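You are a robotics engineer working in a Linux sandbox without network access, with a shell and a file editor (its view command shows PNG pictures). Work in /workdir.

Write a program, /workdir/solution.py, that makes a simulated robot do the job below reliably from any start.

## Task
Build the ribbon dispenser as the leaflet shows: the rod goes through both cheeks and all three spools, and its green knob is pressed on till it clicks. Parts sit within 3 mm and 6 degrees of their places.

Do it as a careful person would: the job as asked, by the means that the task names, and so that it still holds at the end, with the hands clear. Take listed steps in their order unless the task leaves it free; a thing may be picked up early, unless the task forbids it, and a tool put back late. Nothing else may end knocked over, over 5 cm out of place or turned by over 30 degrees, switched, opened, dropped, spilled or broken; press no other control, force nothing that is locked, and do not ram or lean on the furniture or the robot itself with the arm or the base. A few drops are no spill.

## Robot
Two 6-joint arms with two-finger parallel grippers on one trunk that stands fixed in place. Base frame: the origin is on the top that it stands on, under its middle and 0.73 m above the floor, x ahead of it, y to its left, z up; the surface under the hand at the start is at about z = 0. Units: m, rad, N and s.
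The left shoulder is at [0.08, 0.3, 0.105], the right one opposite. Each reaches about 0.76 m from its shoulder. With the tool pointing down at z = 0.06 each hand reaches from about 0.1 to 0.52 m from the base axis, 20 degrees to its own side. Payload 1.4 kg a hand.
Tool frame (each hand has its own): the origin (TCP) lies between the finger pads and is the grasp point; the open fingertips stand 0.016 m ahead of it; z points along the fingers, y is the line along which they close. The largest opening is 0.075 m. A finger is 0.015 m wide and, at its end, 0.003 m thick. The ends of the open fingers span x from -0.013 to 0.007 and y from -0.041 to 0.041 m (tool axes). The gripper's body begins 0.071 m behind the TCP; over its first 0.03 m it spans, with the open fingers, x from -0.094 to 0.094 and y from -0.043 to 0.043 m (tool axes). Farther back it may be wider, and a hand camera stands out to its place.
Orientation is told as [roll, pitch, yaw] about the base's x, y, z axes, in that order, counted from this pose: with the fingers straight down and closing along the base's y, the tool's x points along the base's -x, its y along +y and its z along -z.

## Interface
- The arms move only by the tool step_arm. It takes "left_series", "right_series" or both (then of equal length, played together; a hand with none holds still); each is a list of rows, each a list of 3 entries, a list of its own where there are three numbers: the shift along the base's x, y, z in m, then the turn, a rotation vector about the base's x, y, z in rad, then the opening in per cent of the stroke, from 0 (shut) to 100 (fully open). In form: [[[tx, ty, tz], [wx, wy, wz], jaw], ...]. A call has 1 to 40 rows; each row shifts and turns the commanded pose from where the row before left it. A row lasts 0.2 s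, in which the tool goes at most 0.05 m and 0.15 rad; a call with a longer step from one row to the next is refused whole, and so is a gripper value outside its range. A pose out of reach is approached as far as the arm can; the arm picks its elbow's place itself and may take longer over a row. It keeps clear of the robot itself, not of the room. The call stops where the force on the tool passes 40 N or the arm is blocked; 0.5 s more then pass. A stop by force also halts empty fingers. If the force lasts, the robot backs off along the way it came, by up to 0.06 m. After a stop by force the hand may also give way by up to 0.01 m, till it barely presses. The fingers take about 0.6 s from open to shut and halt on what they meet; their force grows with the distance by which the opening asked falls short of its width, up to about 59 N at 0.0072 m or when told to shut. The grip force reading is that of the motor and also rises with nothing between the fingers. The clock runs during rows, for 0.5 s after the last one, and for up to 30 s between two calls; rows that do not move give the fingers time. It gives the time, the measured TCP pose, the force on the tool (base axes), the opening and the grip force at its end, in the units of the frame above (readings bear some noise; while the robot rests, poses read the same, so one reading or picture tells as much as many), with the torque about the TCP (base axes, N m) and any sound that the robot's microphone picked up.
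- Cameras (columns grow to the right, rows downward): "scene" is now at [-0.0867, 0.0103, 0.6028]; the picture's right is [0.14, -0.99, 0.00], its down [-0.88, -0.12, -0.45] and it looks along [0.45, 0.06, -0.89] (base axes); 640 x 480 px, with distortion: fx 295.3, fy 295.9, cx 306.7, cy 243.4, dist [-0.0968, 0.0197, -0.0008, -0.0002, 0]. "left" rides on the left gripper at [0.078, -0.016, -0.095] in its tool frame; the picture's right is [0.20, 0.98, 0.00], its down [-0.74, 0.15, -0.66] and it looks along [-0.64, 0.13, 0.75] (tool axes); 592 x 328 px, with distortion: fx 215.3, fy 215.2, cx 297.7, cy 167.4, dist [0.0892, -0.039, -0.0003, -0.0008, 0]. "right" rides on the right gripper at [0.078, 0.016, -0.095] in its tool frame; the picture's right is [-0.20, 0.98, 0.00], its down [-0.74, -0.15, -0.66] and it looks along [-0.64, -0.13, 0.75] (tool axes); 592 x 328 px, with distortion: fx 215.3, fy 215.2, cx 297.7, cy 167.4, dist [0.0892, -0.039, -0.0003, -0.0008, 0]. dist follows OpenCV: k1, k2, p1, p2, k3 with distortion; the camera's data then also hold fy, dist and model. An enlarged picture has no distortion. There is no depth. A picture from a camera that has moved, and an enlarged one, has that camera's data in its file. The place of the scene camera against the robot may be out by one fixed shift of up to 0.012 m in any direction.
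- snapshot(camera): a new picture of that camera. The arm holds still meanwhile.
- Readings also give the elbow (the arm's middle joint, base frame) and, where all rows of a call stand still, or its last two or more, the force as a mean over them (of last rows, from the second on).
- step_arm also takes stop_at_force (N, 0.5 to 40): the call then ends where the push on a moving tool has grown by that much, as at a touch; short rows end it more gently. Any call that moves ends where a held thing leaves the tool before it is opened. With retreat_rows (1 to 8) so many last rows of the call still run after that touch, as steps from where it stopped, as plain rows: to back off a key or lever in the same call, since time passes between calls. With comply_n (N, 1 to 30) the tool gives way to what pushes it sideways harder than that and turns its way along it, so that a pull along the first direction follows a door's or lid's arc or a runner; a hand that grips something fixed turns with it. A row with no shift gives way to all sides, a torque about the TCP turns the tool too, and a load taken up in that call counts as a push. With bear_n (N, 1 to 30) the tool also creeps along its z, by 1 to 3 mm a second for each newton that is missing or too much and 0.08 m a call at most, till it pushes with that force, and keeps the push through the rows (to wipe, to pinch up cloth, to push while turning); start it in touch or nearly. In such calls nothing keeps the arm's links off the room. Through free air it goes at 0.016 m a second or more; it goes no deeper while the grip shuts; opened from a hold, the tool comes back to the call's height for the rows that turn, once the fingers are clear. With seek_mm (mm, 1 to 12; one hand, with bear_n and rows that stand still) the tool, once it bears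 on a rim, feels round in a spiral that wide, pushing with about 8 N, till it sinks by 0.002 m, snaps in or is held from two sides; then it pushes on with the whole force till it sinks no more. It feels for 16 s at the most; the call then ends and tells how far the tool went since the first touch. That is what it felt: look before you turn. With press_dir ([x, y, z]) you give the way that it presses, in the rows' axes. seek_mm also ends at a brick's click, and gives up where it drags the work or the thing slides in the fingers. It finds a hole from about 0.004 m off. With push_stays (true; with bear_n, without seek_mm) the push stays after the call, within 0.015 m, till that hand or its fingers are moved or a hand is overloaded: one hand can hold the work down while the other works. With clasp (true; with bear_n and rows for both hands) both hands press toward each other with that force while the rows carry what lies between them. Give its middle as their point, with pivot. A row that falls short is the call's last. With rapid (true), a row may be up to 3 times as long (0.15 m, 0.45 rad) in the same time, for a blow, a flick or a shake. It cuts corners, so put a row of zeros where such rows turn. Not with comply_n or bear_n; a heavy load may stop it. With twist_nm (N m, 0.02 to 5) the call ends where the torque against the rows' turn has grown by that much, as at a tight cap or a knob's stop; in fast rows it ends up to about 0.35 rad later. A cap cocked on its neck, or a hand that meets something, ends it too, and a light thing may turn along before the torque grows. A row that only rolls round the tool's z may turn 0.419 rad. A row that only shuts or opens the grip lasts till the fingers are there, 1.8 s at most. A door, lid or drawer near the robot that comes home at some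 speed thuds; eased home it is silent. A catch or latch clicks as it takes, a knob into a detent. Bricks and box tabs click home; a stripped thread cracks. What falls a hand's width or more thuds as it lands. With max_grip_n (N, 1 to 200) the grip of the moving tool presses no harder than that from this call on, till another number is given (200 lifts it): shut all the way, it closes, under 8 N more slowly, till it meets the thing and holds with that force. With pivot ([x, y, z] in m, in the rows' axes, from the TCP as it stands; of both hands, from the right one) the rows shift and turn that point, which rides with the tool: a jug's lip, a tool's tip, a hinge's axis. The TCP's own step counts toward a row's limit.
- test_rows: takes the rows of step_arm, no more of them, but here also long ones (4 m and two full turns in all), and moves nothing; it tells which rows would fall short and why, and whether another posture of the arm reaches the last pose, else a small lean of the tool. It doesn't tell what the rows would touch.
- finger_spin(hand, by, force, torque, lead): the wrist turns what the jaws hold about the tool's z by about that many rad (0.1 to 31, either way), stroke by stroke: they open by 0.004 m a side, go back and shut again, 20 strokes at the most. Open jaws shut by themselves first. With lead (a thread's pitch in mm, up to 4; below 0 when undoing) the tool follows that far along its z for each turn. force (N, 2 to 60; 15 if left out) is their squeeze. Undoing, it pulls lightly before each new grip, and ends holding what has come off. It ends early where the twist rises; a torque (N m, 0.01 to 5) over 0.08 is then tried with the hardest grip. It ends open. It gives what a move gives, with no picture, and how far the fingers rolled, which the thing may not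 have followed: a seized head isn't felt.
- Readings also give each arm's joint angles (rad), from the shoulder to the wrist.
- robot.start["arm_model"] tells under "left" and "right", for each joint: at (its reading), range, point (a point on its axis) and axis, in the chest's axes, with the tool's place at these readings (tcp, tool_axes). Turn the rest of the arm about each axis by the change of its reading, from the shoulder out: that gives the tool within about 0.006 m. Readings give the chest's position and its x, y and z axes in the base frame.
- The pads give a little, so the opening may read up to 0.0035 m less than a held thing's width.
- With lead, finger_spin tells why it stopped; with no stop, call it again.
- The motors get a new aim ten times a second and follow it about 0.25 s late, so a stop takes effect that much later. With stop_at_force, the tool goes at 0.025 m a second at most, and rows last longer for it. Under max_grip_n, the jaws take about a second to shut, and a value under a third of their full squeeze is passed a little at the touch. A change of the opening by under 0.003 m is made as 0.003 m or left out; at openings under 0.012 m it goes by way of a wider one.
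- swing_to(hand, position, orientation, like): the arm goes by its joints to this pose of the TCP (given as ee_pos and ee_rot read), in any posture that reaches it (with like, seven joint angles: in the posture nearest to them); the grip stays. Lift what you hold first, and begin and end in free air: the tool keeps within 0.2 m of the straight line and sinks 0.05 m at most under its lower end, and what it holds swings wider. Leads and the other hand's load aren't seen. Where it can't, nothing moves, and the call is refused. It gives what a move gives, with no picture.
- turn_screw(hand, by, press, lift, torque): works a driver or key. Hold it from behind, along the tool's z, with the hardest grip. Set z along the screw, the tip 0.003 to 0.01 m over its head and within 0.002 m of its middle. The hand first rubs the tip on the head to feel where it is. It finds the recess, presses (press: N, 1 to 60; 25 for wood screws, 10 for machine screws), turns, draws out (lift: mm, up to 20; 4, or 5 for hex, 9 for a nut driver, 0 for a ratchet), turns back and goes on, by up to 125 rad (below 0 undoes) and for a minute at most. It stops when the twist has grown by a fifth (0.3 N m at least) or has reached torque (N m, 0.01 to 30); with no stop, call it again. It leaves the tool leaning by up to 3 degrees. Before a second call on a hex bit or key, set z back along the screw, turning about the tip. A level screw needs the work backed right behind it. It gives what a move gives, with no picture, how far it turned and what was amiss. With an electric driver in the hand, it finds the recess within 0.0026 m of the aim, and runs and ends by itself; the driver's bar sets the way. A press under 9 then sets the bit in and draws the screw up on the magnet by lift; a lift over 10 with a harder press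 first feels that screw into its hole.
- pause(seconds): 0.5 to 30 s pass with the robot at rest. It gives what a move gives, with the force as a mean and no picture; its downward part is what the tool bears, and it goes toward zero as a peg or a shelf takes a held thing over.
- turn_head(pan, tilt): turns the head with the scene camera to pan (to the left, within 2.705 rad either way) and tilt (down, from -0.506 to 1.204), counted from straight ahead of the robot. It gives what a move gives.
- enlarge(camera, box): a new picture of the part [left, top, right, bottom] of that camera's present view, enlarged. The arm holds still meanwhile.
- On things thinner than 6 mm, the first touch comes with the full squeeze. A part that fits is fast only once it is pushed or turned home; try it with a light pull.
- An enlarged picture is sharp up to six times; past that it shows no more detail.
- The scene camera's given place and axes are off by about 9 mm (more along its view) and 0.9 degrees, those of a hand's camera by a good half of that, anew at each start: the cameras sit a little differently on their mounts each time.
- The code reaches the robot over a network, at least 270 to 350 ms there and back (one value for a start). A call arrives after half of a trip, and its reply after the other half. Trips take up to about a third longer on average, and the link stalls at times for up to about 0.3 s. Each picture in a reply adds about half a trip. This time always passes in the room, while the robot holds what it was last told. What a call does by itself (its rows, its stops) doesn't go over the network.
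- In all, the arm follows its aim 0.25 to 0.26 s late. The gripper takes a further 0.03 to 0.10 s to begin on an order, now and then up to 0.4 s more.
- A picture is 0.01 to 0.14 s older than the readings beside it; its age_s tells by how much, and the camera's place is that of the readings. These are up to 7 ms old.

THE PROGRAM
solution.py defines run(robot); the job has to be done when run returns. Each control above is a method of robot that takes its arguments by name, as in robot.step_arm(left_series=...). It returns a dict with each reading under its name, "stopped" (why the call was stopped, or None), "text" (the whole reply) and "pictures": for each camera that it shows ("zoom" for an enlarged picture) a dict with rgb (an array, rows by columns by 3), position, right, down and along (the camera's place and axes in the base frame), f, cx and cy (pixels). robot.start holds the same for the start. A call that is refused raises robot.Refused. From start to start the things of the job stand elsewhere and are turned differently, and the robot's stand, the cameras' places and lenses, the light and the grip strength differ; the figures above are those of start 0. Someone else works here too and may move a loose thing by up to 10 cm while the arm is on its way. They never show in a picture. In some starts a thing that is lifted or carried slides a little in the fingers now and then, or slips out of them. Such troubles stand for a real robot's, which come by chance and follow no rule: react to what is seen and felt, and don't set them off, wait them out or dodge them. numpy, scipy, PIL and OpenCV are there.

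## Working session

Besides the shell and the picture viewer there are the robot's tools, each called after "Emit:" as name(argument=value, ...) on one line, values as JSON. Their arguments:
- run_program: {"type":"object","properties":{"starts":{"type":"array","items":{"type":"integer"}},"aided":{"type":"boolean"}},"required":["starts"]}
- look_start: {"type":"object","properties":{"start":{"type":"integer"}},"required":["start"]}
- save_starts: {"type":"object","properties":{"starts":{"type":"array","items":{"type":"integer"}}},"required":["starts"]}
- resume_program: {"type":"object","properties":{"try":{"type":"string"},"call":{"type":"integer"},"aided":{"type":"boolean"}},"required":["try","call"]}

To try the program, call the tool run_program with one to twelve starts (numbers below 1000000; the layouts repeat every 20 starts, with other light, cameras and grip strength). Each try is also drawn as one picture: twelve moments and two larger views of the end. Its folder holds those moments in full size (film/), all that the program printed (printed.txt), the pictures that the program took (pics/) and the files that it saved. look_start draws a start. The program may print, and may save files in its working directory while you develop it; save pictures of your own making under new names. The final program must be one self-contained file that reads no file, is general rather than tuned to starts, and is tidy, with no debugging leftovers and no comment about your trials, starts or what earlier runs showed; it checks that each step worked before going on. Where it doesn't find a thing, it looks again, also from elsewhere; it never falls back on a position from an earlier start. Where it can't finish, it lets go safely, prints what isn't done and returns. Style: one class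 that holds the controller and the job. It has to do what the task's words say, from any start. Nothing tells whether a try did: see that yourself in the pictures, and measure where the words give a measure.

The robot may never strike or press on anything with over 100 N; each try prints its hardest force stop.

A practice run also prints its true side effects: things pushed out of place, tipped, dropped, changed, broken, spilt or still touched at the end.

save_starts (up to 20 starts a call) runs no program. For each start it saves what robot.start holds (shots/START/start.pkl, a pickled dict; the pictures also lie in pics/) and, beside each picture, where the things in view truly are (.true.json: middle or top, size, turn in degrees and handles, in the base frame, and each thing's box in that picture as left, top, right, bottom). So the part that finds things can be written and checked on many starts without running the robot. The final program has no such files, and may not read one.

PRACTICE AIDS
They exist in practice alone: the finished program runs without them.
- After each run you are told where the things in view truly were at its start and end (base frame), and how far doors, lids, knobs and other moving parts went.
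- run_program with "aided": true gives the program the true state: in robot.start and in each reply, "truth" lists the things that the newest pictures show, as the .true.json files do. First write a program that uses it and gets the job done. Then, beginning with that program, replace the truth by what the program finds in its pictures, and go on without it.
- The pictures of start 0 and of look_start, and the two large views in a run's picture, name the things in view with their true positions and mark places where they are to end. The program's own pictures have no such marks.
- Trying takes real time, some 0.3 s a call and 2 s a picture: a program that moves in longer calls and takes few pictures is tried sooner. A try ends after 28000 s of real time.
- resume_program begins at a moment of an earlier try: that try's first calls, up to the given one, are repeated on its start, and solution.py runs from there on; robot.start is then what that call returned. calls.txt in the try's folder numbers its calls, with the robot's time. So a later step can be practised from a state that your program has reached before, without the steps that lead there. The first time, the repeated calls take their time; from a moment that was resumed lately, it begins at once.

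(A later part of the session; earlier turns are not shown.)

```bash
cd /workdir && cat src/g_control.py | head -520
```

```text
# ---------------------------------------------------------------- the robot at work

class DispenserBuilder:
    """Keeps a model of the hands and the parts, fits it to what the cameras see and moves by it."""

    def __init__(self, robot):
        self.robot, self.reading = robot, robot.start
        self.shapes, self.things = all_shapes(), {}
        self.grips = {name: grips(name) for name in ("base", *PLACES)}
        self.hands, self.cameras, self.lost, self.barred = {}, {}, {}, {}
        self.overview, self.rack_drawn, self.clicked = None, False, False
        for name in HANDS:
            hand = self.hands[name] = body(name + " hand", None, None, self.read_pose(name), UNSIGHTED)
            hand.arm = arm_model(robot.start["arm_model"][name], robot.start["chest position"])
            hand.links = body(name + " arm", None, None, frame(), slack(0, 0))
            hand.errors, hand.sighted, hand.opening, hand.load, hand.grip = np.zeros(9), frame(), STROKE, None, None
            hand.command, hand.sag, hand.push, hand.side = hand.local, np.zeros(6), np.zeros(3), np.sign(hand.local[1, 3])
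        for name, picture in robot.start["pictures"].items():
            camera = self.cameras[name] = body(name, None, self.hands.get(name), camera_pose(picture), slack(0, 0))
            camera.picture, camera.table = picture, table_colour(picture["rgb"])
        shoulders = [hand.arm.points[0] for hand in self.hands.values()]
        self.stand = body("stand", stand_shape(shoulders), None, frame(), slack(0, 0))
        self.columns = np.array([np.zeros(3), *shoulders]) * [1, 1, 0]
        self.follow_readings()

    # ------------------------------------------------------------ readings and motion

    def read_pose(self, hand):
        axes = Rotation.from_euler("xyz", self.reading[hand + "_ee_rot"]).as_matrix() @ DOWN
        return frame(self.reading[hand + "_ee_pos"], axes)

    def angles(self, hand):
        return np.array(self.reading[hand + "_joint angles"])[JOINTS]

    def gap(self, hand):
        return self.reading[hand + "_finger_gap"]

    def error_effect(self, hand, angles):
        """How offsets of the six joints and of the arm's foot move the tool away from its reading."""
        return np.c_[forward(self.hands[hand].arm, angles[None])[1][0], np.eye(6, 3)]

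    def follow_readings(self):
        for name, hand in self.hands.items():
            error = self.error_effect(name, self.angles(name)) @ hand.errors
            hand.local = hand.expected = nudge(self.read_pose(name), error)
            travel = np.linalg.norm(twist_to(hand.sighted, hand.local) * np.repeat([3, 0.6], 3))
            hand.slack = UNSIGHTED * min(0.35 + travel, 1)
            hand.shape = hand_shape(self.gap(name), self.cameras[name].local)
            hand.links.shape = arm_shape(hand.arm, self.angles(name))

    def learn_errors(self, name):
        """Puts what a fit has shown of a hand's true pose down to the errors of its arm."""
        hand, effect = self.hands[name], self.error_effect(name, self.angles(name))
        spread = effect * np.r_[[1.0 * DEG] * 6, [2 * MM] * 3] ** 2
        hand.errors = hand.errors + spread.T @ np.linalg.solve(spread @ effect.T, twist_to(hand.expected, hand.local))
        note("   hand", name, show(twist_to(hand.expected, hand.local)), "error", show(twist_to(self.read_pose(name), hand.local)), self.angles(name).tolist(), "%.1f" % (hand.slack[0] / MM))
        hand.expected = hand.sighted = hand.local

    def aims(self, hand, poses):
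        """The commands at which the tool truly comes to rest in these poses, pushing with the hand's set force."""
        gripper, read = self.hands[hand], poses
        for _ in range(3):
            angles, margin = solve_arm(gripper.arm, read)
            angles[margin < -0.3] = self.angles(hand)
            read = [nudge(pose, -self.error_effect(hand, row) @ gripper.errors) for pose, row in zip(poses, angles)]
        free, jacobian, _ = forward(gripper.arm, angles)
        angles = np.clip(angles + gripper.push @ jacobian[:, :3] / STIFFNESS, *(gripper.arm.limits + [0.04, -0.04]).T)
        strained = forward(gripper.arm, angles)[0]
        return [nudge(pose, twist_to(a, b) - gripper.sag) for pose, a, b in zip(read, free, strained)]

    def commands(self, hand, path, pace, shake):
        """Commands that lead through these poses at pace metres a row; a fading shake frees the joints' friction."""
        poses = [self.hands[hand].command]
        for goal in self.aims(hand, path) if path else []:
            last, twist = poses[-1], twist_to(poses[-1], goal)
            count = 1 + int(max(np.linalg.norm(twist[:3]) / pace, np.linalg.norm(twist[3:]) / min(0.14, 12 * pace)))
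            poses += [nudge(last, twist * (k + 1) / count) for k in range(count)]
        if shake:
            poses += poses[-1:] * 5
            quiver = self.error_effect(hand, self.angles(hand))[:, :6] @ [1, 1, -1, 1, 1, 1] * shake
            sizes = [(-1) ** k * min(k, 1, (len(poses) - 1 - k) / 5) for k in range(len(poses))]
            poses = [nudge(pose, size * quiver) for pose, size in zip(poses, sizes)]
        return poses

    def rows(self, hand, poses):
        steps = [twist_to(*pair).tolist() for pair in zip(poses, poses[1:] or poses)]
        return [[step[:3], step[3:], float(100 * self.hands[hand].opening / STROKE)] for step in steps]

    def move(self, paths, pace=0.03, shake=0.0, **options):
        """Leads one hand or both along their paths; tells whether they went all the way."""
        series = {}
        for name, path in paths.items():
            poses = self.commands(name, path, pace, shake)
            series[name + "_series"], self.hands[name].command = self.rows(name, poses), poses[-1]
        length = max(map(len, series.values()))
        for rows in series.values():
            rows += [[[0, 0, 0], [0, 0, 0], rows[-1][2]]] * (length - len(rows))
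        for first in range(0, length, 40):
            self.reading = self.robot.step_arm(**{key: rows[first:first + 40] for key, rows in series.items()}, **options)
            short = self.reading["stopped"] or "out of reach" in self.reading["text"]
            if short:
                for name in paths:
                    self.hands[name].command = self.read_pose(name)
                break
        self.follow_readings()
        return not short

    def route(self, hand, goal, height=0.115):
        """Up, over by the joints at a safe height, and down to the goal."""
        arm, start = self.hands[hand].arm, self.hands[hand].local
        ends = []
        for pose in (start, goal):
            lifts = np.linspace(max(height - pose[2, 3], 0), 0, 8)
            angles, margin = solve_arm(arm, [raised(pose, lift) for lift in lifts])
            ends.append(angles[np.argmax(np.minimum(margin, 0.03))])
        count = 2 + int(np.abs(ends[1] - ends[0]).max() / 0.13)
        return [*forward(arm, np.linspace(*ends, count))[0], goal]

    def meets_body(self, hand, goal):
        """Whether the arm would meet the robot itself on its way to this pose, or to one a little nearer to its body."""
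        key = hand, goal.round(4).tobytes()
        if key not in self.barred:
            inward = unit(min(self.columns - goal[:3, 3] * [1, 1, 0], key=np.linalg.norm))
            *way, above, goal = self.route(hand, nudge(goal, np.r_[6 * MM * inward, 0, 0, 0]))
            way = [*way[::2], above, raised(goal, HOVER), goal]
            rows = self.rows(hand, [self.hands[hand].command, *self.aims(hand, way)])
            self.barred[key] = "would meet" in self.robot.test_rows(**{hand + "_series": rows})["text"]
        return self.barred[key]

    def park(self, *hands):
        paths = {}
        for hand in hands:
            side = self.hands[hand].side
            goal = frame(self.hands[hand].arm.points[0] * [1, 1, 0] + [0.15, 0.11 * side, 0.13], tool_axes(10 * side, 0))
            if np.linalg.norm(twist_to(self.hands[hand].local, goal)[:3]) > 0.02:
                paths[hand] = self.route(hand, goal)
        if paths:
            self.move(paths, 0.045)

    def watch(self, hand):
        """Brings a free hand to where its camera looks along the base from that hand's end."""
        gripper, middle = self.hands[hand], where(self.things["base"])[:3, 3]
        busy = np.clip((self.hands[other_hand(hand)].local[1, 3] - middle[1]) * gripper.side, 0, 0.08)
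        spot = np.array([max(middle[0], 0.27), middle[1] + (0.21 + busy) * gripper.side, 0.115])
        goal = frame(spot, tool_axes(heading(middle - spot) / DEG, 25))
        gripper.opening = STROKE
        if np.linalg.norm(twist_to(gripper.local, goal)[:3]) > 0.03:
            self.go(hand, self.route(hand, goal), 0.04)

    # ------------------------------------------------------------ looking

    def scene(self):
        robot = [part for hand in self.hands.values() for part in (hand, hand.links)]
        return [*self.things.values(), *robot, self.stand]

    def view(self, camera, points=None, margin=0.015):
        """A new picture, enlarged round the points if there are any."""
        if points is None:
            picture = self.robot.snapshot(camera=camera)["pictures"][camera]
        else:
            box = zoom_box(self.cameras[camera], points, margin)
            picture = self.robot.enlarge(camera=camera, box=box)["pictures"]["zoom"]
        return make_view(picture, self.cameras[camera])

    def calibrate(self, pan):
        """Finds how the hands' cameras sit by their own fingers, and the scene camera by the plates under the arms."""
        scene_camera = self.cameras["scene"]
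        self.robot.turn_head(pan=pan, tilt=float(88 * DEG - np.arctan(235 / scene_camera.picture["f"])))
        self.park(*HANDS)
        picture = self.robot.snapshot(camera="scene")["pictures"]["scene"]
        scene_camera.table = table_colour(picture["rgb"])
        attach(scene_camera, None, camera_pose(picture), slack(10, 0.6))
        views = [make_view(picture, scene_camera)]
        search(views, [self.stand], [self.stand], scene_camera, slack(12, 0.5), (5, 3, 2))
        refine(views, [self.stand], [self.stand], (10, 6, 4))
        ends = self.stand.shape.edges[:, :3]
        self.stand.views = [self.view("scene", ends[side * ends[:, 1] > 0], 0.03) for side in (1, -1)]
        refine(self.stand.views, [self.stand], [self.stand], (20, 10, 5, 3))
        for name, hand in self.hands.items():
            camera = self.cameras[name]
            camera.slack = slack(4, 0.3)
            views = [self.view(name, apply(hand.local, [[0, -0.05, 0], [0, 0.05, 0]]), 0.025)]
            search(views, [hand], [hand], camera, camera.slack)
            refine(views, [hand], [hand])
            attach(camera, hand, where(camera), slack(0, 0))

    def family(self, root):
        return [thing for thing in self.things.values() if rides_on(thing, root)]

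    def fit_board(self, board, guess, turns, view):
        """Fits a board, with what it bears, from a guess turned in each way; tells how much the best fit shows."""
        family, fits = self.family(board), []
        for turn in [*turns, turns[0]]:
            for thing in family:
                thing.local = thing.expected
            board.local = guess @ frame(axes=rot(Z * turn * DEG))
            search([view], family, self.scene(), board, SHIFTED)
            board.expected = board.local
            refine([view], family, self.scene(), free=family)
            fits.append((np.mean([thing.seen for thing in family]), [thing.local for thing in family]))
            if fits[-1][0] == max(fit[0] for fit in fits):
                guess = board.local @ frame(axes=rot(-Z * turn * DEG))
        share, places = max(fits, key=lambda fit: fit[0])
        for thing, place in zip(family, places):
            thing.local = place
        board.expected = board.local
        note("try", board.name, np.array([f[0] for f in fits]), versus(board))
        return share

    def find_board(self, board, camera):
        """Looks for a board on the whole table; gives the enlarged view in which it was found, if any."""
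        others = [where(other)[:3, 3] for other in self.things.values() if other.name in BOARDS and other is not board]
        for guess in board_guesses(self.view(camera), board.name):
            if all(np.linalg.norm(guess[:3, 3] - other) > 0.05 for other in others):
                board.local = guess
                view = self.view(camera, np.vstack([corners(thing) for thing in self.family(board)]), 0.025)
                if self.fit_board(board, guess, (0, 90 if board.name == "rack" else 180), view) > 0.45:
                    return view
        return None

    def survey(self):
        """Finds the base and the holders with their parts, then fixes the scene camera's place by all of them."""
        self.things, views = {}, list(self.stand.views)
        for name in BOARDS:
            board = self.things[name] = body(name, self.shapes[name], None, frame(), ON_TABLE)
            for part, (holder, place, play) in WAITING.items():
                if holder == name:
                    self.things[part] = body(part, self.shapes[part], board, frame(np.array(place) * MM), play)
            views.append(self.find_board(board, "scene"))
            if views[-1] is None:
                raise RuntimeError(f"the {name} is not in sight")
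        refine(views, [self.stand, *self.things.values()], self.scene(), (5, 4, 3, 2.5))
        note(fit_report(views[2:], list(self.things.values()), self.scene()))
        for thing in [self.cameras["scene"], *(self.things[name] for name in BOARDS)]:
            thing.expected = thing.local
        self.cameras["scene"].slack, self.overview = slack(0, 0), self.view("scene")

    def look(self, cameras, root, *parts):
        """Fits a thing with all that it bears, these parts and the hands whose cameras are used to new pictures."""
        roots, scene = [root] + [part for part in parts if part.parent is None], self.scene()
        standing = [thing for each in roots for thing in self.family(each)]
        things = standing + [part for part in parts if not any(rides_on(part, each) for each in roots)]
        views = [self.view(camera, np.vstack([corners(thing) for thing in things])) for camera in cameras]
        for view in views:
            hand, before = view.camera.parent, remember([*self.hands.values(), *standing])
            if hand is None:
                for each in roots:
                    lock_on([view], self.family(each), scene, each, [3 * each.slack] * 2)
            else:
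                lock_on([view], standing, scene, hand, [hand.slack / 2, hand.slack] * 3)
            view.share = share_seen(*standing)
            if view.share < 0.42:
                note("BLIND", fit_report([view], standing, scene))
                restore(before)
        least = 0.55 if min(view.share for view in views) < 0.42 else 0
        views = [view for view in views if view.share > least]
< truncated lines 259-272 >
...cal = level(root.local)
        root.expected = root.local
        for part in parts:
            if share_seen(part) < 0.35:
                raise RuntimeError(f"the {part.name} is not where it was")

    def lose(self, part):
        """Takes a part out of the model till it is found again."""
        self.lost.setdefault(part.name, where(part))
        attach(part, None, frame(-9 * Z), TUMBLED)

    def fit_seated(self, part, camera, holder, place, play):
        """Tries a part in a seat, or shifted along it; gives the fit's quality and what the part then is attached by."""
        attach(part, holder, where(holder) @ place, play)
        view, scene = self.view(camera, corners(part), 0.03), self.scene()
        lock_on([view], [part], scene, part, [play * [stretch, 1, 1, 1, 1, 1] for stretch in (2, 4, 4)])
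        free = clearance(corners(part), [other for other in self.family(holder) if other.name in SPOOLS and other is not part])
        return fit_quality(view, part, scene) * (free > -3 * MM or part.name == "rod"), holder, where(part), play

    def find_part(self, part, camera):
        """Looks for a lost part in its seats, and wherever its colour has newly turned up; tells whether it was found."""
        (holder, place, play), base, last = WAITING[part.name], self.things["base"], self.lost[part.name]
        spots = part_guesses(self.view(camera), self.overview, part.name, last[:3, 3], self.scene())
        spots.insert(2, np.r_[last[:2, 3], 0.02])
        along = (inverse(where(base)) @ last)[0, 3] if part.name == "rod" else PLACES[part.name]
        fits = [self.fit_seated(part, camera, self.things[holder], frame(np.array(place) * MM), play),
                self.fit_seated(part, camera, base, frame((along, 0, AXIS)), SEATED[part.name])]
        note("   seats", part.name, [round(fit[0], 2) for fit in fits])
        while spots and max(fit[0] for fit in fits) < 0.65:
            view = self.view(camera, spots[:1], 0.17 if part.name == "rod" else 0.065)
            quality, pose = fit_loose(view, part, self.scene(), spots.pop(0))
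            note(fit_report([view], [part], self.scene()), quality)
            fits.append((quality - 0.03, None, pose, TUMBLED))
        quality, *attachment = max(fits, key=lambda fit: fit[0])
        attach(part, *attachment)
        note("FOUND", part.name, camera, round(quality, 2), part.parent and part.parent.name, where(part)[:3, 3] / MM, where(part)[2, :3], versus(part, 99))
        if quality < 0.45:
            self.lose(part)
        elif part.parent is None:
            lay(part)
        return quality >= 0.45

    def lookouts(self):
        """Cameras to search with: first with the arms drawn back, then with one arm after the other over the table."""
        yield "scene"
        for name, hand in self.hands.items():
            for x, y, yaw in ((0.33, 0.16, -55), (0.36, 0.3, 0)):
                self.go(name, self.route(name, frame((x, y * hand.side, 0.15), tool_axes(yaw * hand.side, 5))), 0.04)
                yield name
            yield "scene"
            self.park(name)

    def find(self, thing):
        """Searches for a thing from one place after another; only an empty holder may stay unfound."""
        finder, before = self.find_board if thing.name in BOARDS else self.find_part, remember(self.family(thing))
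        if not any(finder(thing, camera) for camera in self.lookouts()):
            restore(before)
            if thing.name in ("base", *PLACES) or len(before) > 1:
                raise RuntimeError(f"the {thing.name} is not in sight")
        self.lost.pop(thing.name, None)
        self.park(*HANDS)

    def take_stock(self):
        """Checks with the arms drawn back that everything is where it was left, and looks for what is not."""
        self.park(*HANDS)
        for root in [thing for thing in self.things.values() if thing.parent is None and thing.name not in self.lost]:
            try:
                self.look(["scene"], root)
            except RuntimeError:
                root.seen = 0.0
            if root.name in BOARDS and root.seen < 0.4:
                self.find(root)
            elif root.name in PLACES and root.seen < 0.6:
                self.lose(root)
        for name in reversed(PLACES):
            threaded = name not in ("rod", "knob") and self.rod_entered() and self.rod_tip()[0] * MM < PLACES[name]
            if name not in self.lost and not threaded and share_seen(self.things[name]) < 0.35:
                self.lose(self.things[name])
        for name in list(self.lost):
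            self.find(self.things[name])
        self.overview = self.view("scene")

    # ------------------------------------------------------------ handling parts

    def easiest(self, hand, name, poses, grip, opening, room=MM / 2):
        """Of these poses of a part, the one at which the hand best manages this grip: its cost and its index."""
        arm, tools = self.hands[hand].arm, np.array(poses) @ grip.pose
        lean, tilt = np.arcsin(np.abs(tools[:, 2, 1]).clip(0, 1)) / DEG, np.arctan2(-tools[:, 2, 0], -tools[:, 2, 2]) / DEG
        upright = np.flatnonzero((lean < (25 if len(poses) > 2 else 45)) & (np.abs(tilt) < 62))
        if not len(upright):
            return np.inf, None
        angles, margin = solve_arm(arm, [raised(tool, lift) for tool in tools[upright] for lift in (0, HOVER)])
        margin = margin.reshape(-1, 2).min(1)
        cost = np.abs(tilt[upright] - grip.tilt) / 40 + lean[upright] / 15 + 2 * ramp(margin, 0.35, 0.05) ** 2 + \
            0.5 * ramp(angles[::2, 2], 2.2, 2.6)
        others = [thing for thing in self.things.values() if not rides_on(thing, self.things[name])] + [self.stand]
        for k in np.argsort(cost):
            if margin[k] > 0.06 and clearance(apply(tools[upright[k]], self.bulk(hand, opening)), others) > room:
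                return cost[k], upright[k]
        return np.inf, None

    def bulk(self, hand, opening):
        if (hand, opening) not in self.shapes:
            self.shapes[hand, opening] = hand_points(opening, self.cameras[hand].local)
        return self.shapes[hand, opening]

    def takes(self, name, start, hands, final):
        """The ways to take a part from this pose; where room is short, the fingers open less and may brush things."""
        starts, ways = equivalents(name, start), []
        for hand in hands:
            for grip in [grip for grip in self.grips[name] if grip.final or not final]:
                for spare, room, extra in ((22, 0.5, 0), (8, -2, 2.5)):
                    opening = min(grip.width + spare * MM, STROKE)
                    cost, first = self.easiest(hand, name, starts, grip, opening, room * MM)
                    if cost < np.inf:
                        ways.append(SimpleNamespace(cost=cost + extra + grip.cost, hand=hand, grip=grip, opening=opening,
                                                    start=starts[first], turn=inverse(start) @ starts[first]))
                        break
        return ways

    def best_carry(self, name, takes, goal):
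        """Of these ways to take a part, the easiest one that also brings it to this pose, if there is one."""
        goals, carries = equivalents(name, goal), []
        for take in takes:
            cost, last = self.easiest(take.hand, name, goals, take.grip, take.grip.width + 0.005, -MM / 2)
            if cost < np.inf:
                carries.append(SimpleNamespace(**{**vars(take), "cost": take.cost + 2 * cost, "goal": goals[last]}))
        for carry in sorted(carries, key=lambda carry: carry.cost):
            if not any(self.meets_body(carry.hand, pose @ carry.grip.pose) for pose in (carry.start, carry.goal)):
                return carry
        return None

    def holds(self, hand):
        return self.hands[hand].load is not None and self.gap(hand) > 0.4 * self.hands[hand].grip.width

    def go(self, hand, path, pace=0.03, **options):
        """Moves a hand and makes sure that it got there with its load."""
        arrived = self.move({hand: path}, pace, **options)
        if self.hands[hand].load is not None and not self.holds(hand):
            raise RuntimeError(f"the {self.hands[hand].load.name} has left the hand")
        if not arrived or path and np.linalg.norm(twist_to(self.hands[hand].local, path[-1])[:3]) > 0.02:
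            raise RuntimeError(f"the {hand} hand did not get to its place")

    def settle(self, hand, pose, shake=0.014):
        """Brings a hand to rest and learns how far from its command it hangs."""
        self.go(hand, [pose], 0.006, shake=shake)
        sag = np.clip(twist_to(self.hands[hand].command, self.read_pose(hand)), -MOST_SAG, MOST_SAG)
        self.hands[hand].sag += (0.6 if shake else 0.45) * (sag - self.hands[hand].sag)
        note("   sag", show(self.hands[hand].sag), "miss", show(twist_to(pose, self.hands[hand].local)))

    def set_fingers(self, hand, opening, **options):
        self.hands[hand].opening = opening
        self.move({hand: []}, **options)

    def pick(self, name, carry):
        """Takes hold of a part. A grip counts as less easy each time it is tried, so that others get their turn."""
        thing, hand, grip = self.things[name], self.hands[carry.hand], carry.grip
        root, above = lineage(thing)[-1], 6 * MM * (name == "knob")
        landmark = min([root] + [self.things[board] for board in BOARDS], key=lambda other: np.linalg.norm(
            twist_to(root.local, other.local)[:3]) + 0.16 * (other.name not in BOARDS))

        def aim():
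            return where(thing) @ carry.turn @ grip.pose

        hand.opening, grip.cost = STROKE, grip.cost + 0.4
        self.go(carry.hand, self.route(carry.hand, raised(aim(), HOVER + 0.015)), 0.04)
        self.settle(carry.hand, raised(aim(), HOVER + 0.015))
        self.look(["scene", carry.hand], landmark, *[thing] * (thing is not landmark))
        hand.opening = carry.opening
        self.go(carry.hand, [raised(aim(), HOVER), raised(aim(), above)], 0.006)
        self.look([carry.hand], root)
        self.go(carry.hand, [raised(aim(), above)], 0.006, shake=0.009)
        if above:
            self.set_fingers(carry.hand, grip.width + 3 * MM)
            self.go(carry.hand, [aim()], 0.002, shake=0.004)
        self.set_fingers(carry.hand, 0, max_grip_n=200 if name in ("rod", "knob") else 40)
        if abs(self.gap(carry.hand) - grip.width + MM) > 4 * MM:
            raise RuntimeError(f"the fingers missed the {name}")
        hand.load, hand.grip, hand.source = thing, grip, (thing.parent, thing.local @ carry.turn)
        held = inverse(hand.local) @ where(thing) @ carry.turn
        held = frame(axes=turn_between((held @ grip.pose)[:3, 1], Y)) @ held
        held[1, 3] -= (held @ grip.pose)[1, 3]
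        closing = np.abs(grip.pose[:3, 1]) > 0.5
        turn = np.where(closing, 2 if name == "knob" else 5, grip.play) * [name in (*CHEEKS, "base"), 1, 1]
        attach(thing, hand, hand.local @ held, slack(np.where(closing, 0.5, 3), turn))

    def tool_for(self, hand, pose):
        """The tool's pose that brings its load to this pose."""
        return pose @ inverse(self.hands[hand].load.local)

    def release(self, *hands):
        """Eases the hands off their loads, opens them a little and draws them up."""
        self.move({hand: [self.hands[hand].local] for hand in hands}, 0.004)
        for hand in hands:
            self.hands[hand].opening, self.hands[hand].load = min(self.gap(hand) + 0.008, STROKE), None
        self.move({hand: [] for hand in hands})
        self.move({hand: [raised(self.hands[hand].local, HOVER + 0.01)] for hand in hands}, 0.012)

    # ------------------------------------------------------------ the job

    def draw_rack_out(self):
        """Where a cheek stands too near the robot's body to be taken, draws the rack a little away by the other one."""
        rack, cheeks = self.things["rack"], [self.things[name] for name in CHEEKS]

        def room(cheek, shift=0):
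            return (np.linalg.norm((self.columns - where(cheek)[:3, 3] - shift)[:, :2], axis=1) - BARRED_ZONES).min()

        if self.rack_drawn or any(cheek.parent is not rack for cheek in cheeks) or min(map(room, cheeks)) > 0:
            return
        outline = apply(raised(rack.local, 0.003), rack.shape.edges[:, :3] * [1.1, 1.1, 1])
        others = [thing for thing in self.things.values() if not rides_on(thing, rack)]
        shifts = [length * rot(Z * yaw * DEG) @ X for length in (0.02, 0.034) for yaw in range(0, 360, 10)]
        shift = max(shifts, key=lambda step: min(room(cheek, step) for cheek in cheeks) +
                    10 * min(clearance(outline + step, others), 0))
        handle = max(cheeks, key=room)
        carry = self.best_carry(handle.name, self.takes(handle.name, where(handle), HANDS, True), where(handle))
        note("RACK", [room(cheek) for cheek in cheeks], shift, [room(cheek, shift) for cheek in cheeks], carry and carry.hand)
        if carry:
            hand = self.hands[carry.hand]
            self.pick(handle.name, carry)
            attach(handle, rack, rack.local @ hand.source[1], IN_SLOT)
            rack.local = rack.expected = frame(shift) @ rack.local
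            hand.load, self.rack_drawn = None, True
            self.go(carry.hand, [frame(shift + MM * Z) @ hand.local], 0.004)
            self.release(carry.hand)
            self.take_stock()

    def obstacles(self, names):
        """Boxes round the head's pole and round those of these things that stand on the table beside the base."""
        found = [(np.zeros(2), 0.0, np.array([0.045, 0.045]), 0.3)]
        for root in [self.things[name] for name in names if self.things[name].parent is None and name != "base"]:
            yaw = heading(root.local[:3, 0])
            points = np.vstack([corners(thing) for thing in self.family(root)]) @ rot(Z * yaw)
            low, high = points.min(0), points.max(0)
            found.append(((rot(Z * yaw) @ (low + high))[:2] / 2, yaw, (high - low)[:2] / 2, high[2]))
        return found

    def base_move(self, start, end, obstacles):
        """The hand, grip and way that bring the base to its work place, or as near it as one grip can."""
        carries, short = [], wrap(end[2] - start[2])
        for turn in (short, short - np.sign(short) * 2 * np.pi):
            way, tops = base_way(start, np.r_[end[:2], start[2] + turn], obstacles)
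            lift = np.clip(tops[tops < 0.2].max(initial=0) + 0.012, 0.03, 0.085)
            poses = [frame((x, y, lift), rot(Z * yaw)) for x, y, yaw in [start, *way]]
            for take in self.takes("base", self.things["base"].local, HANDS, True):
                margin = np.minimum.accumulate(solve_arm(self.hands[take.hand].arm, np.array(poses) @ take.grip.pose)[1])
                stops = np.flatnonzero((margin[1:] > 0.1) & ((tops == 0) | (np.arange(len(way)) == len(way) - 1)))
                for last in stops[-1:]:
                    rest = np.abs(way[last] - way[-1]) @ [10, 10, 1]
```

```bash
cd /workdir && sed -n 256,275p src/g_control.py; echo ......; sed -n 520,904p src/g_control.py
```

```text
                restore(before)
        least = 0.55 if min(view.share for view in views) < 0.42 else 0
        views = [view for view in views if view.share > least]
        hands = [view.camera.name for view in views if view.camera.name in HANDS]
        if len(cameras) - len(views) > bool(hands):
            self.follow_readings()
            raise RuntimeError(f"the {root.name} is not where it was")
        for part in parts:
            drops = [drop * MM for drop in range(3, 22, 3) if any(part is hand.load for hand in self.hands.values())]
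            lock_on(views, [part], scene, part, [width * part.slack for width in (1, 2.5, 1, 2.5, 4)], drops)
            part.expected = part.local
        refine(views, things, scene, (4, 3, 2.5), things + [self.hands[hand] for hand in hands])
        note(fit_report(views, things, scene))
        for hand in hands:
            self.learn_errors(hand)
        if root.name in BOARDS:
            root.local = level(root.local)
        root.expected = root.local
        for part in parts:
            if share_seen(part) < 0.35:
......
                    rest = np.abs(way[last] - way[-1]) @ [10, 10, 1]
                    take.cost = 0.2 * take.cost + 10 * (rest > 1e-6) + rest + 0.3 * abs(turn) + 20 * lift - \
                        min(margin[last + 1], 0.4)
                    take.poses = poses[:last + 2]
                    carries.append(take)
        for carry in sorted(carries, key=lambda carry: carry.cost):
            if not self.meets_body(carry.hand, carry.start @ carry.grip.pose):
                return carry
        raise RuntimeError("the base is out of reach")

    def place_base(self):
        """Lays the base across between the arms, so that one hand can work at each of its ends."""
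        base = self.things["base"]
        leeway = np.array([0.015, 0.015, 8 * DEG]) * (2 if len(self.family(base)) > 1 else 1)
        for _ in range(4):
            obstacles = self.obstacles(self.things)
            start, end = np.r_[base.local[:2, 3], heading(base.local[:3, 0])], work_place(obstacles)
            if any((np.abs(wrap(place - start)) < leeway).all() for place in (end, work_place(self.obstacles(BOARDS)))):
                return
            carry = self.base_move(start, end, obstacles)
            note("base", start, end, carry.hand, carry.cost, carry.poses[-1][:3, 3])
            self.park(other_hand(carry.hand))
            self.pick("base", carry)
            down = raised(carry.poses[-1], -carry.poses[-1][2, 3])
            path = [carry.poses[0], *carry.poses[:0:-2][::-1]]
            self.go(carry.hand, [self.tool_for(carry.hand, pose) for pose in path], 0.018)
            self.go(carry.hand, [self.tool_for(carry.hand, raised(down, -2 * MM))], 0.006)
            attach(base, None, down, ON_TABLE)
            self.release(carry.hand)
            self.take_stock()
        raise RuntimeError("the base could not be brought between the arms")

    def in_base(self, name):
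        return inverse(where(self.things["base"])) @ where(self.things[name])

    def stations(self, name):
        """Free places where a part can be put down, the best first: the holder there, if any, and the pose on it."""
        points = np.vstack([part.corners for part in self.shapes[name].solids])
        points = np.vstack([points, (points + points[::-1]) / 2])
        for holder, place in holder_places(name):
            others = [thing for thing in self.things.values() if thing.name not in (name, holder)]
            if clearance(apply(where(self.things[holder]) @ place, points), others) > 2 * MM:
                yield self.things[holder], place
        room = table_room(self.view("scene"))
        for pose in table_places(name, points):
            if room[tuple(((apply(pose, points)[:, :2] - MAP_LOW) / CELL).astype(int).T)].min() > 0.018:
                yield None, pose

    def lift(self, name, carry):
        note("carry", name, carry.hand, carry.cost, "grip", self.grips[name].index(carry.grip) if 0 else [g is carry.grip for g in self.grips[name]].index(True), carry.opening)
        self.park(other_hand(carry.hand))
        self.pick(name, carry)
        self.go(carry.hand, [raised(self.hands[carry.hand].local, 0.02)], 0.005)

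    def set_down(self, hand, holder, place):
        """Lowers the hand's load to a place on a holder or on the table till it bears there, and lets it go."""
        load = self.hands[hand].load
        self.go(hand, self.route(hand, self.tool_for(hand, raised(where(holder) @ place, HOVER)), 0.13))
        self.settle(hand, self.tool_for(hand, raised(where(holder) @ place, HOVER - 0.01)))
        if holder is not None:
            self.look(["scene", hand], holder, load)
        pose = where(holder) @ place
        for up in np.arange(9, -16, -3) * MM:
            self.go(hand, [self.tool_for(hand, raised(pose, up))], 0.003)
            if where(load)[2, 3] > pose[2, 3] + up + 3 * MM:
                break
        attach(load, holder, pose, IN_TROUGH)
        if holder is None:
            lay(load)
        self.release(hand)

    def bring_near(self, name, goal, hands):
        """Puts a part where one of these hands can take it in a grip that suits its goal, or else nearer to that."""
        self.park(*HANDS)
        takes, plans = self.takes(name, where(self.things[name]), HANDS, False), []
        for rank, (holder, place) in zip(range(150), self.stations(name)):
            carry = self.best_carry(name, takes, where(holder) @ place)
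            if carry:
                onward = self.best_carry(name, self.takes(name, carry.goal, hands, True), goal)
                plans.append((carry.cost + (onward.cost if onward else 100) + 2 * (holder is None) + 0.02 * rank, carry, holder))
            if sum(plan[0] < 100 for plan in plans) == 10:
                break
        if not plans:
            raise RuntimeError(f"the {name} is out of reach")
        _, carry, holder = min(plans, key=lambda plan: plan[0])
        note("station", name, carry.hand, holder and holder.name, carry.goal[:3, 3] / MM, carry.goal[:3, 0], np.sort([plan[0] for plan in plans])[:6])
        self.lift(name, carry)
        self.set_down(carry.hand, holder, inverse(where(holder)) @ carry.goal)
        self.take_stock()

    def fetch(self, name, seat, hands):
        """Picks a part up in a grip that suits this pose in the base's frame; gives the hand and the pose."""
        base = self.things["base"]
        for _ in range(3):
            carry = self.best_carry(name, self.takes(name, where(self.things[name]), hands, True), where(base) @ seat)
            if carry:
                seat = inverse(where(base)) @ carry.goal
                self.lift(name, carry)
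                return carry.hand, seat
            self.bring_near(name, where(base) @ seat, hands)
        raise RuntimeError(f"the {name} cannot be taken in a grip that suits its place")

    def lower_cheek(self, hand, holder, seat):
        """Sets one corner of the tab into the slot, feeling across for it, then rights the cheek and pushes it home."""
        corner = frame(np.array([0, 20, -HOLE - TAB]) * MM)
        goal, outward = where(holder) @ seat @ corner, np.sign(seat[0, 3] * seat[0, 0])

        def poses(*stops):
            return [self.tool_for(hand, goal @ frame(np.array([x * outward, y, z]) * MM, rot(-X * lean * DEG))
                                  @ inverse(corner)) for x, y, z, lean in stops]

        self.go(hand, poses((1.5, -3, 28, 9)), 0.005)
        for across in (0.5, -1.2, 2, -2.5):
            self.go(hand, poses((across, -3, 14, 9), (across, -3, 5.5, 9)), 0.002, shake=0.008)
            note("   corner", show(twist_to(frame(), inverse(goal) @ where(self.hands[hand].load) @ corner)))
            if (inverse(goal) @ where(self.hands[hand].load) @ corner)[2, 3] < 8 * MM:
                break
        self.go(hand, poses((0, 3.5, 6, 9), (0, 3.5, 5, 3), (0, 3, 1, 1), (0, -2, -3, -1), (0, 0, -3, 0)), 0.0015, shake=0.008)

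    def insert(self, hand, holder, seat, cameras):
        """Sets a cheek into a slot or a spool into its bay, and lets it go once it is seen to sit there."""
        load = self.hands[hand].load
        self.go(hand, self.route(hand, self.tool_for(hand, raised(where(holder) @ seat, HOVER + 0.005)), 0.14))
        if other_hand(hand) in cameras:
            self.watch(other_hand(hand))
        for _ in range(5):
            self.settle(hand, self.tool_for(hand, raised(where(holder) @ seat, HOVER)))
            self.look(cameras, holder, load)
            if load.name in CHEEKS:
                self.lower_cheek(hand, holder, seat)
            else:
                path = [self.tool_for(hand, raised(where(holder) @ seat, up * MM)) for up in (25, -2.5)]
                self.go(hand, path, 0.003, shake=0.008)
            self.go(hand, [self.hands[hand].local], 0.004)
            self.look(cameras, holder, load)
            miss = twist_to(where(holder) @ seat, where(load))
            note("SEAT", load.name, show(miss))
            if np.linalg.norm(miss[:3]) < 3 * MM and miss[2] < 1.5 * MM:
                attach(load, holder, where(holder) @ seat, SEATED[load.name])
                return self.release(hand)
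        raise RuntimeError(f"the {load.name} does not go into its place")

    def rod_at(self, tip, aside=(0, 0)):
        """The right tool's pose that holds the rod's tip at this x and this far aside from the axis (mm).

        The head is kept a little high: the near cheek rises with it, where a low head would lever the tip up."""
        swing = rot(np.cross(-X, [0, aside[0], aside[1] - 1.5]) * MM / ROD)
        place = frame((tip * MM + ROD, 0, AXIS + 1.7 * MM), swing @ self.hands["right"].roll)
        return self.tool_for("right", where(self.things["base"]) @ place)

    def rod_tip(self):
        """Where the rod's tip is: along the dispenser's axis and off it (mm)."""
        return (apply(self.in_base("rod"), -ROD * X) - AXIS * Z) / MM

    def slide(self, hand, pose_at, start, end, aside):
        """Leads a hand along the dispenser's axis in short steps, so that it keeps its line."""
        for x in np.linspace(start, end, 2 + int(abs(end - start) / 3))[1:]:
            self.settle(hand, pose_at(x, aside), 0.0)

    def slide_rod(self, tip, aside=(0, 0), cameras=("scene", "left")):
        self.slide("right", self.rod_at, self.rod_tip()[0], tip, aside)
        self.look(cameras, self.things["base"], self.things["rod"])
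        note("TIP", tip, aside, self.rod_tip(), self.in_base("rod")[1:3, 0] / DEG, self.things["base"].local[:2, 3] / MM)
        return self.rod_tip()[0] < tip + 3.5

    def push_rod(self):
        """Pushes the rod in hole by hole; where it misses one, it draws back and tries again a little aside."""
        hand = self.hands["right"]
        for before, behind in HOLES:
            if self.rod_tip()[0] < behind:
                continue
            for aside in PECKS:
                if self.rod_tip()[0] > before + 2:
                    self.slide_rod(before, aside)
                sag = hand.sag.copy()
                if self.slide_rod(behind, aside):
                    break
                hand.sag = sag
                self.go("right", [self.rod_at(before + 8, aside)], 0.003)
            else:
                raise RuntimeError("the rod does not go through")
        self.slide_rod(-81)

    def rod_entered(self):
        tip = self.rod_tip()
        return -95 < tip[0] < 72 and np.linalg.norm(tip[1:]) < 8 and self.in_base("rod")[0, 0] > 0.97

    def hold_rod(self):
        """Takes the rod by its head as it lies in the holes."""
        pose = where(self.things["rod"])
        carry = self.best_carry("rod", self.takes("rod", pose, ["right"], True), pose)
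        if not carry:
            raise RuntimeError("the rod's head is out of reach")
        self.pick("rod", carry)
        self.hands["right"].roll = turn_between(self.in_base("rod")[:3, 0], X) @ self.in_base("rod")[:3, :3]

    def thread_rod(self):
        base, rod, entered = self.things["base"], self.things["rod"], self.rod_entered()
        if entered:
            self.hold_rod()
        else:
            self.hands["right"].roll = self.fetch("rod", frame((0.088 + ROD, 0, AXIS)), ["right"])[1][:3, :3]
            self.go("right", self.route("right", self.rod_at(100), 0.09))
        self.hands["left"].opening = STROKE
        beyond = frame(np.minimum(base.local[:3, 3] + [0.12, 0.02, 0.12], 0.38), tool_axes(-115, 35))
        self.go("left", self.route("left", beyond), 0.04)
        checkpoint(self, "rod held")
        for tip in [self.rod_tip()[0]] if entered else (92, 83, 75):
            self.slide_rod(tip, cameras=CAMERAS)
        rod.slack = ROD_GUIDED
        self.push_rod()
        attach(rod, base, where(base) @ frame((PLACES["rod"] + 2 * MM, 0, ROD_HEIGHT)), IN_HOLES)
        self.release("right")

    def knob_at(self, depth, aside=(0, 0)):
        """The left tool's pose that holds the knob this deep on the rod's tip, and this far from the axis (mm)."""
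        place = frame(np.array([self.rod_tip()[0] + depth - 11, *aside]) * MM + AXIS * Z, self.hands["left"].roll)
        return self.tool_for("left", where(self.things["base"]) @ place)

    def knob_depth(self):
        note("KNOB", apply(self.in_base("rod"), -ROD * X) / MM - [0, 0, AXIS / MM], apply(self.in_base("knob"), 11 * MM * X) / MM - [0, 0, AXIS / MM], self.in_base("knob")[1:3, 0] / DEG, self.things["base"].local[:2, 3] / MM)
        return apply(self.in_base("knob"), 11 * MM * X)[0] / MM - self.rod_tip()[0]

    def slip_knob_on(self):
        """Tries the knob's mouth on the rod's tip and round it till it slips on."""
        hand, base, rod, knob = self.hands["left"], *(self.things[name] for name in ("base", "rod", "knob"))
        for aside in PECKS:
            self.settle("left", self.knob_at(-13, aside))
            self.look(["scene", "left"], base, rod, knob)
            self.slide("left", self.knob_at, self.knob_depth(), -4, aside)
            self.look(["scene", "left"], base, rod, knob)
            sag = hand.sag.copy()
            self.slide("left", self.knob_at, self.knob_depth(), 6, aside)
            if self.knob_depth() > 3:
                return
            hand.sag = sag
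        raise RuntimeError("the knob does not find the rod's tip")

    def squeeze(self):
        """Presses the hands toward each other, harder and harder till the knob clicks, and keeps them in line."""
        along = where(self.things["base"])[:3, 0]
        goals = {name: hand.local for name, hand in self.hands.items()}
        sags = {name: hand.sag.copy() for name, hand in self.hands.items()}
        force, rise, self.clicked = 0.0, 2.0, False
        while force > 0 or rise > 0:
            force = max(force + rise, 0)
            for name, hand in self.hands.items():
                stray = twist_to(goals[name], hand.local)
                ahead = np.r_[along * (stray[:3] @ along), 0, 0, 0]
                goals[name] = nudge(goals[name], ahead * (name == "left"))
                hand.sag, hand.push = hand.sag + 0.4 * (stray - ahead), along * force * hand.side
            pressed = self.move({name: [goal] for name, goal in goals.items()}, 0.005)
            note("PRESS", force, *[show(twist_to(goals[name], self.hands[name].local)) for name in HANDS])
            self.clicked |= any(sound in str(self.reading.get("heard")) for sound in ("snap", "click"))
            if self.clicked or force >= 30 or not pressed:
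                force, rise = force * pressed, -4.0
        for name, hand in self.hands.items():
            hand.sag, hand.push = sags[name], np.zeros(3)

    def press_knob(self):
        base, rod, knob = (self.things[name] for name in ("base", "rod", "knob"))
        _, seat = self.fetch("knob", frame((PLACES["knob"] - 0.025, 0, AXIS)), ["left"])
        self.hands["left"].roll = seat[:3, :3]
        self.go("left", self.route("left", self.knob_at(-30)))
        self.hold_rod()
        rod.slack, short = ROD_GUIDED, self.in_base("rod")[0, 3] - PLACES["rod"] + MM
        self.go("right", [nudge(self.hands["right"].local, np.r_[-short * where(base)[:3, 0], 0, 0, 0])], 0.002, shake=0.01)
        checkpoint(self, "both held")
        self.slip_knob_on()
        self.squeeze()
        if not self.clicked:
            raise RuntimeError("the knob does not click")
        for part in (rod, knob):
            attach(part, base, where(base) @ frame((PLACES[part.name] + MM, 0, ROD_HEIGHT)), IN_HOLES)
        self.release(*HANDS)

    def missing(self):
        """The parts that are still to be fitted, in their order."""
        return [name for name in PLACES if name not in self.things or self.things[name].parent is not self.things["base"]
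                or abs(self.in_base(name)[0, 3] - PLACES[name]) > 7 * MM or name == "knob" and not self.clicked]

    def add_part(self, name):
        self.draw_rack_out()
        self.place_base()
        checkpoint(self, name)
        if name == "rod":
            self.thread_rod()
        elif name == "knob":
            self.press_knob()
        else:
            hand, seat = self.fetch(name, frame((PLACES[name], 0, AXIS)), HANDS)
            self.insert(hand, self.things["base"], seat, CAMERAS)

    def misfits(self):
        """Measures the dispenser from above and from both ends; gives the parts that are off their places."""
        parts = [self.things[name] for name in PLACES]
        for hand in HANDS:
            self.watch(hand)
        for part in parts:
            part.slack = slack(1.5, (2 * (part.name in CHEEKS), 2, 2))
        self.look(CAMERAS, self.things["base"])
        self.park(*HANDS)
        places = {name: self.in_base(name) for name in PLACES}
        note("FINAL", *[name + show(np.r_[place[:3, 3] - (PLACES[name], 0, AXIS), 0, place[1:3, 0]]) for name, place in places.items()])
        return [name for name, place in places.items() if share_seen(self.things[name]) < 0.35
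                or abs(place[0, 0]) < np.cos(6 * DEG) or np.linalg.norm(place[:3, 3] - (PLACES[name], 0, AXIS)) > 3 * MM]

    # ------------------------------------------------------------ setbacks

    def put_back(self, hand, by_sight):
        """Returns the hand's load to where it was taken, by sight or by touch alone; a rod that is well in stays in."""
        load, (holder, place), base = self.hands[hand].load, self.hands[hand].source, self.things["base"]
        if load.name == "rod":
            for tip in (42, 63, 85):
                if by_sight and holder is not base and self.rod_entered() and 15 < self.rod_tip()[0] < tip:
                    self.slide_rod(tip, cameras=("scene", hand))
            if self.rod_entered():
                attach(load, base, where(load), IN_HOLES)
                return self.release(hand)
        if load.name == "knob" and np.linalg.norm(self.in_base("knob")[:3, 3] - (PLACES["knob"], 0, AXIS)) < 0.025:
            self.go(hand, [frame(-0.025 * where(base)[:3, 0]) @ self.hands[hand].local], 0.002)
        if load is base:
            self.go(hand, [raised(self.hands[hand].local, -where(base)[2, 3])], 0.004)
        elif not by_sight:
            self.set_down(hand, None, where(holder) @ place)
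        elif holder is not None and (load.name in CHEEKS or holder is base):
            self.insert(hand, holder, place, ("scene", hand))
        else:
            self.set_down(hand, holder, place)

    def let_go(self):
        """Frees both hands after a setback; what has got away from them is marked as lost."""
        for name, hand in self.hands.items():
            hand.sag, hand.push, hand.sighted = np.zeros(6), np.zeros(3), frame()
            if hand.load is None and hand.local[2, 3] < 0.1:
                self.release(name)
        self.park(*[name for name, hand in self.hands.items() if hand.load is None])
        for name, hand in self.hands.items():
            for by_sight in (True, False):
                try:
                    if self.holds(name):
                        self.go(name, [hand.local], 0.004)
                        self.put_back(name, by_sight)
                except (RuntimeError, self.robot.Refused) as setback:
                    note("TROUBLE in put_back:", setback)
                    print(f"While putting back: {setback}.")
            if hand.load is self.things.get("base") and hand.load is not None:
                attach(hand.load, None, level(where(hand.load)), ON_TABLE)
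            elif hand.load is not None:
                self.lose(hand.load)
            if hand.load is not None:
                self.release(name)
            self.park(name)
            hand.errors = np.zeros(9)
        self.follow_readings()

    def work(self):
        """Takes stock and adds the next part, till none is missing; after a setback it first frees the hands."""
        setbacks = 0
        for _ in range(MOST_STEPS):
            try:
                if self.overview is None:
                    self.calibrate((0.0, 0.12, -0.12)[setbacks % 3])
                    self.survey()
                else:
                    self.take_stock()
                if not self.missing():
                    misfits = self.misfits()
                    print(f"Not seen to sit right: {', '.join(misfits)}." if misfits else "The dispenser is built.")
                    return
                self.add_part(self.missing()[0])
            except (RuntimeError, ValueError, IndexError, self.robot.Refused) as setback:
                note("TROUBLE", repr(setback), trace_text(setback))
                checkpoint(self, "trouble")
                print(f"Setback: {setback}.")
                self.let_go()
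                setbacks += 1
                if setbacks == MOST_SETBACKS:
                    break
        self.park(*HANDS)
        print(f"Not done: {', '.join(self.missing()) or 'the last check'}.")


def run(robot):
    DispenserBuilder(robot).work()
```

```bash
cd /workdir && python3 dev/build.py final && cp solution.py bak/final_ctx9_start.py && cp -r src bak/src_ctx9_start
```

```text
1826 lines
```

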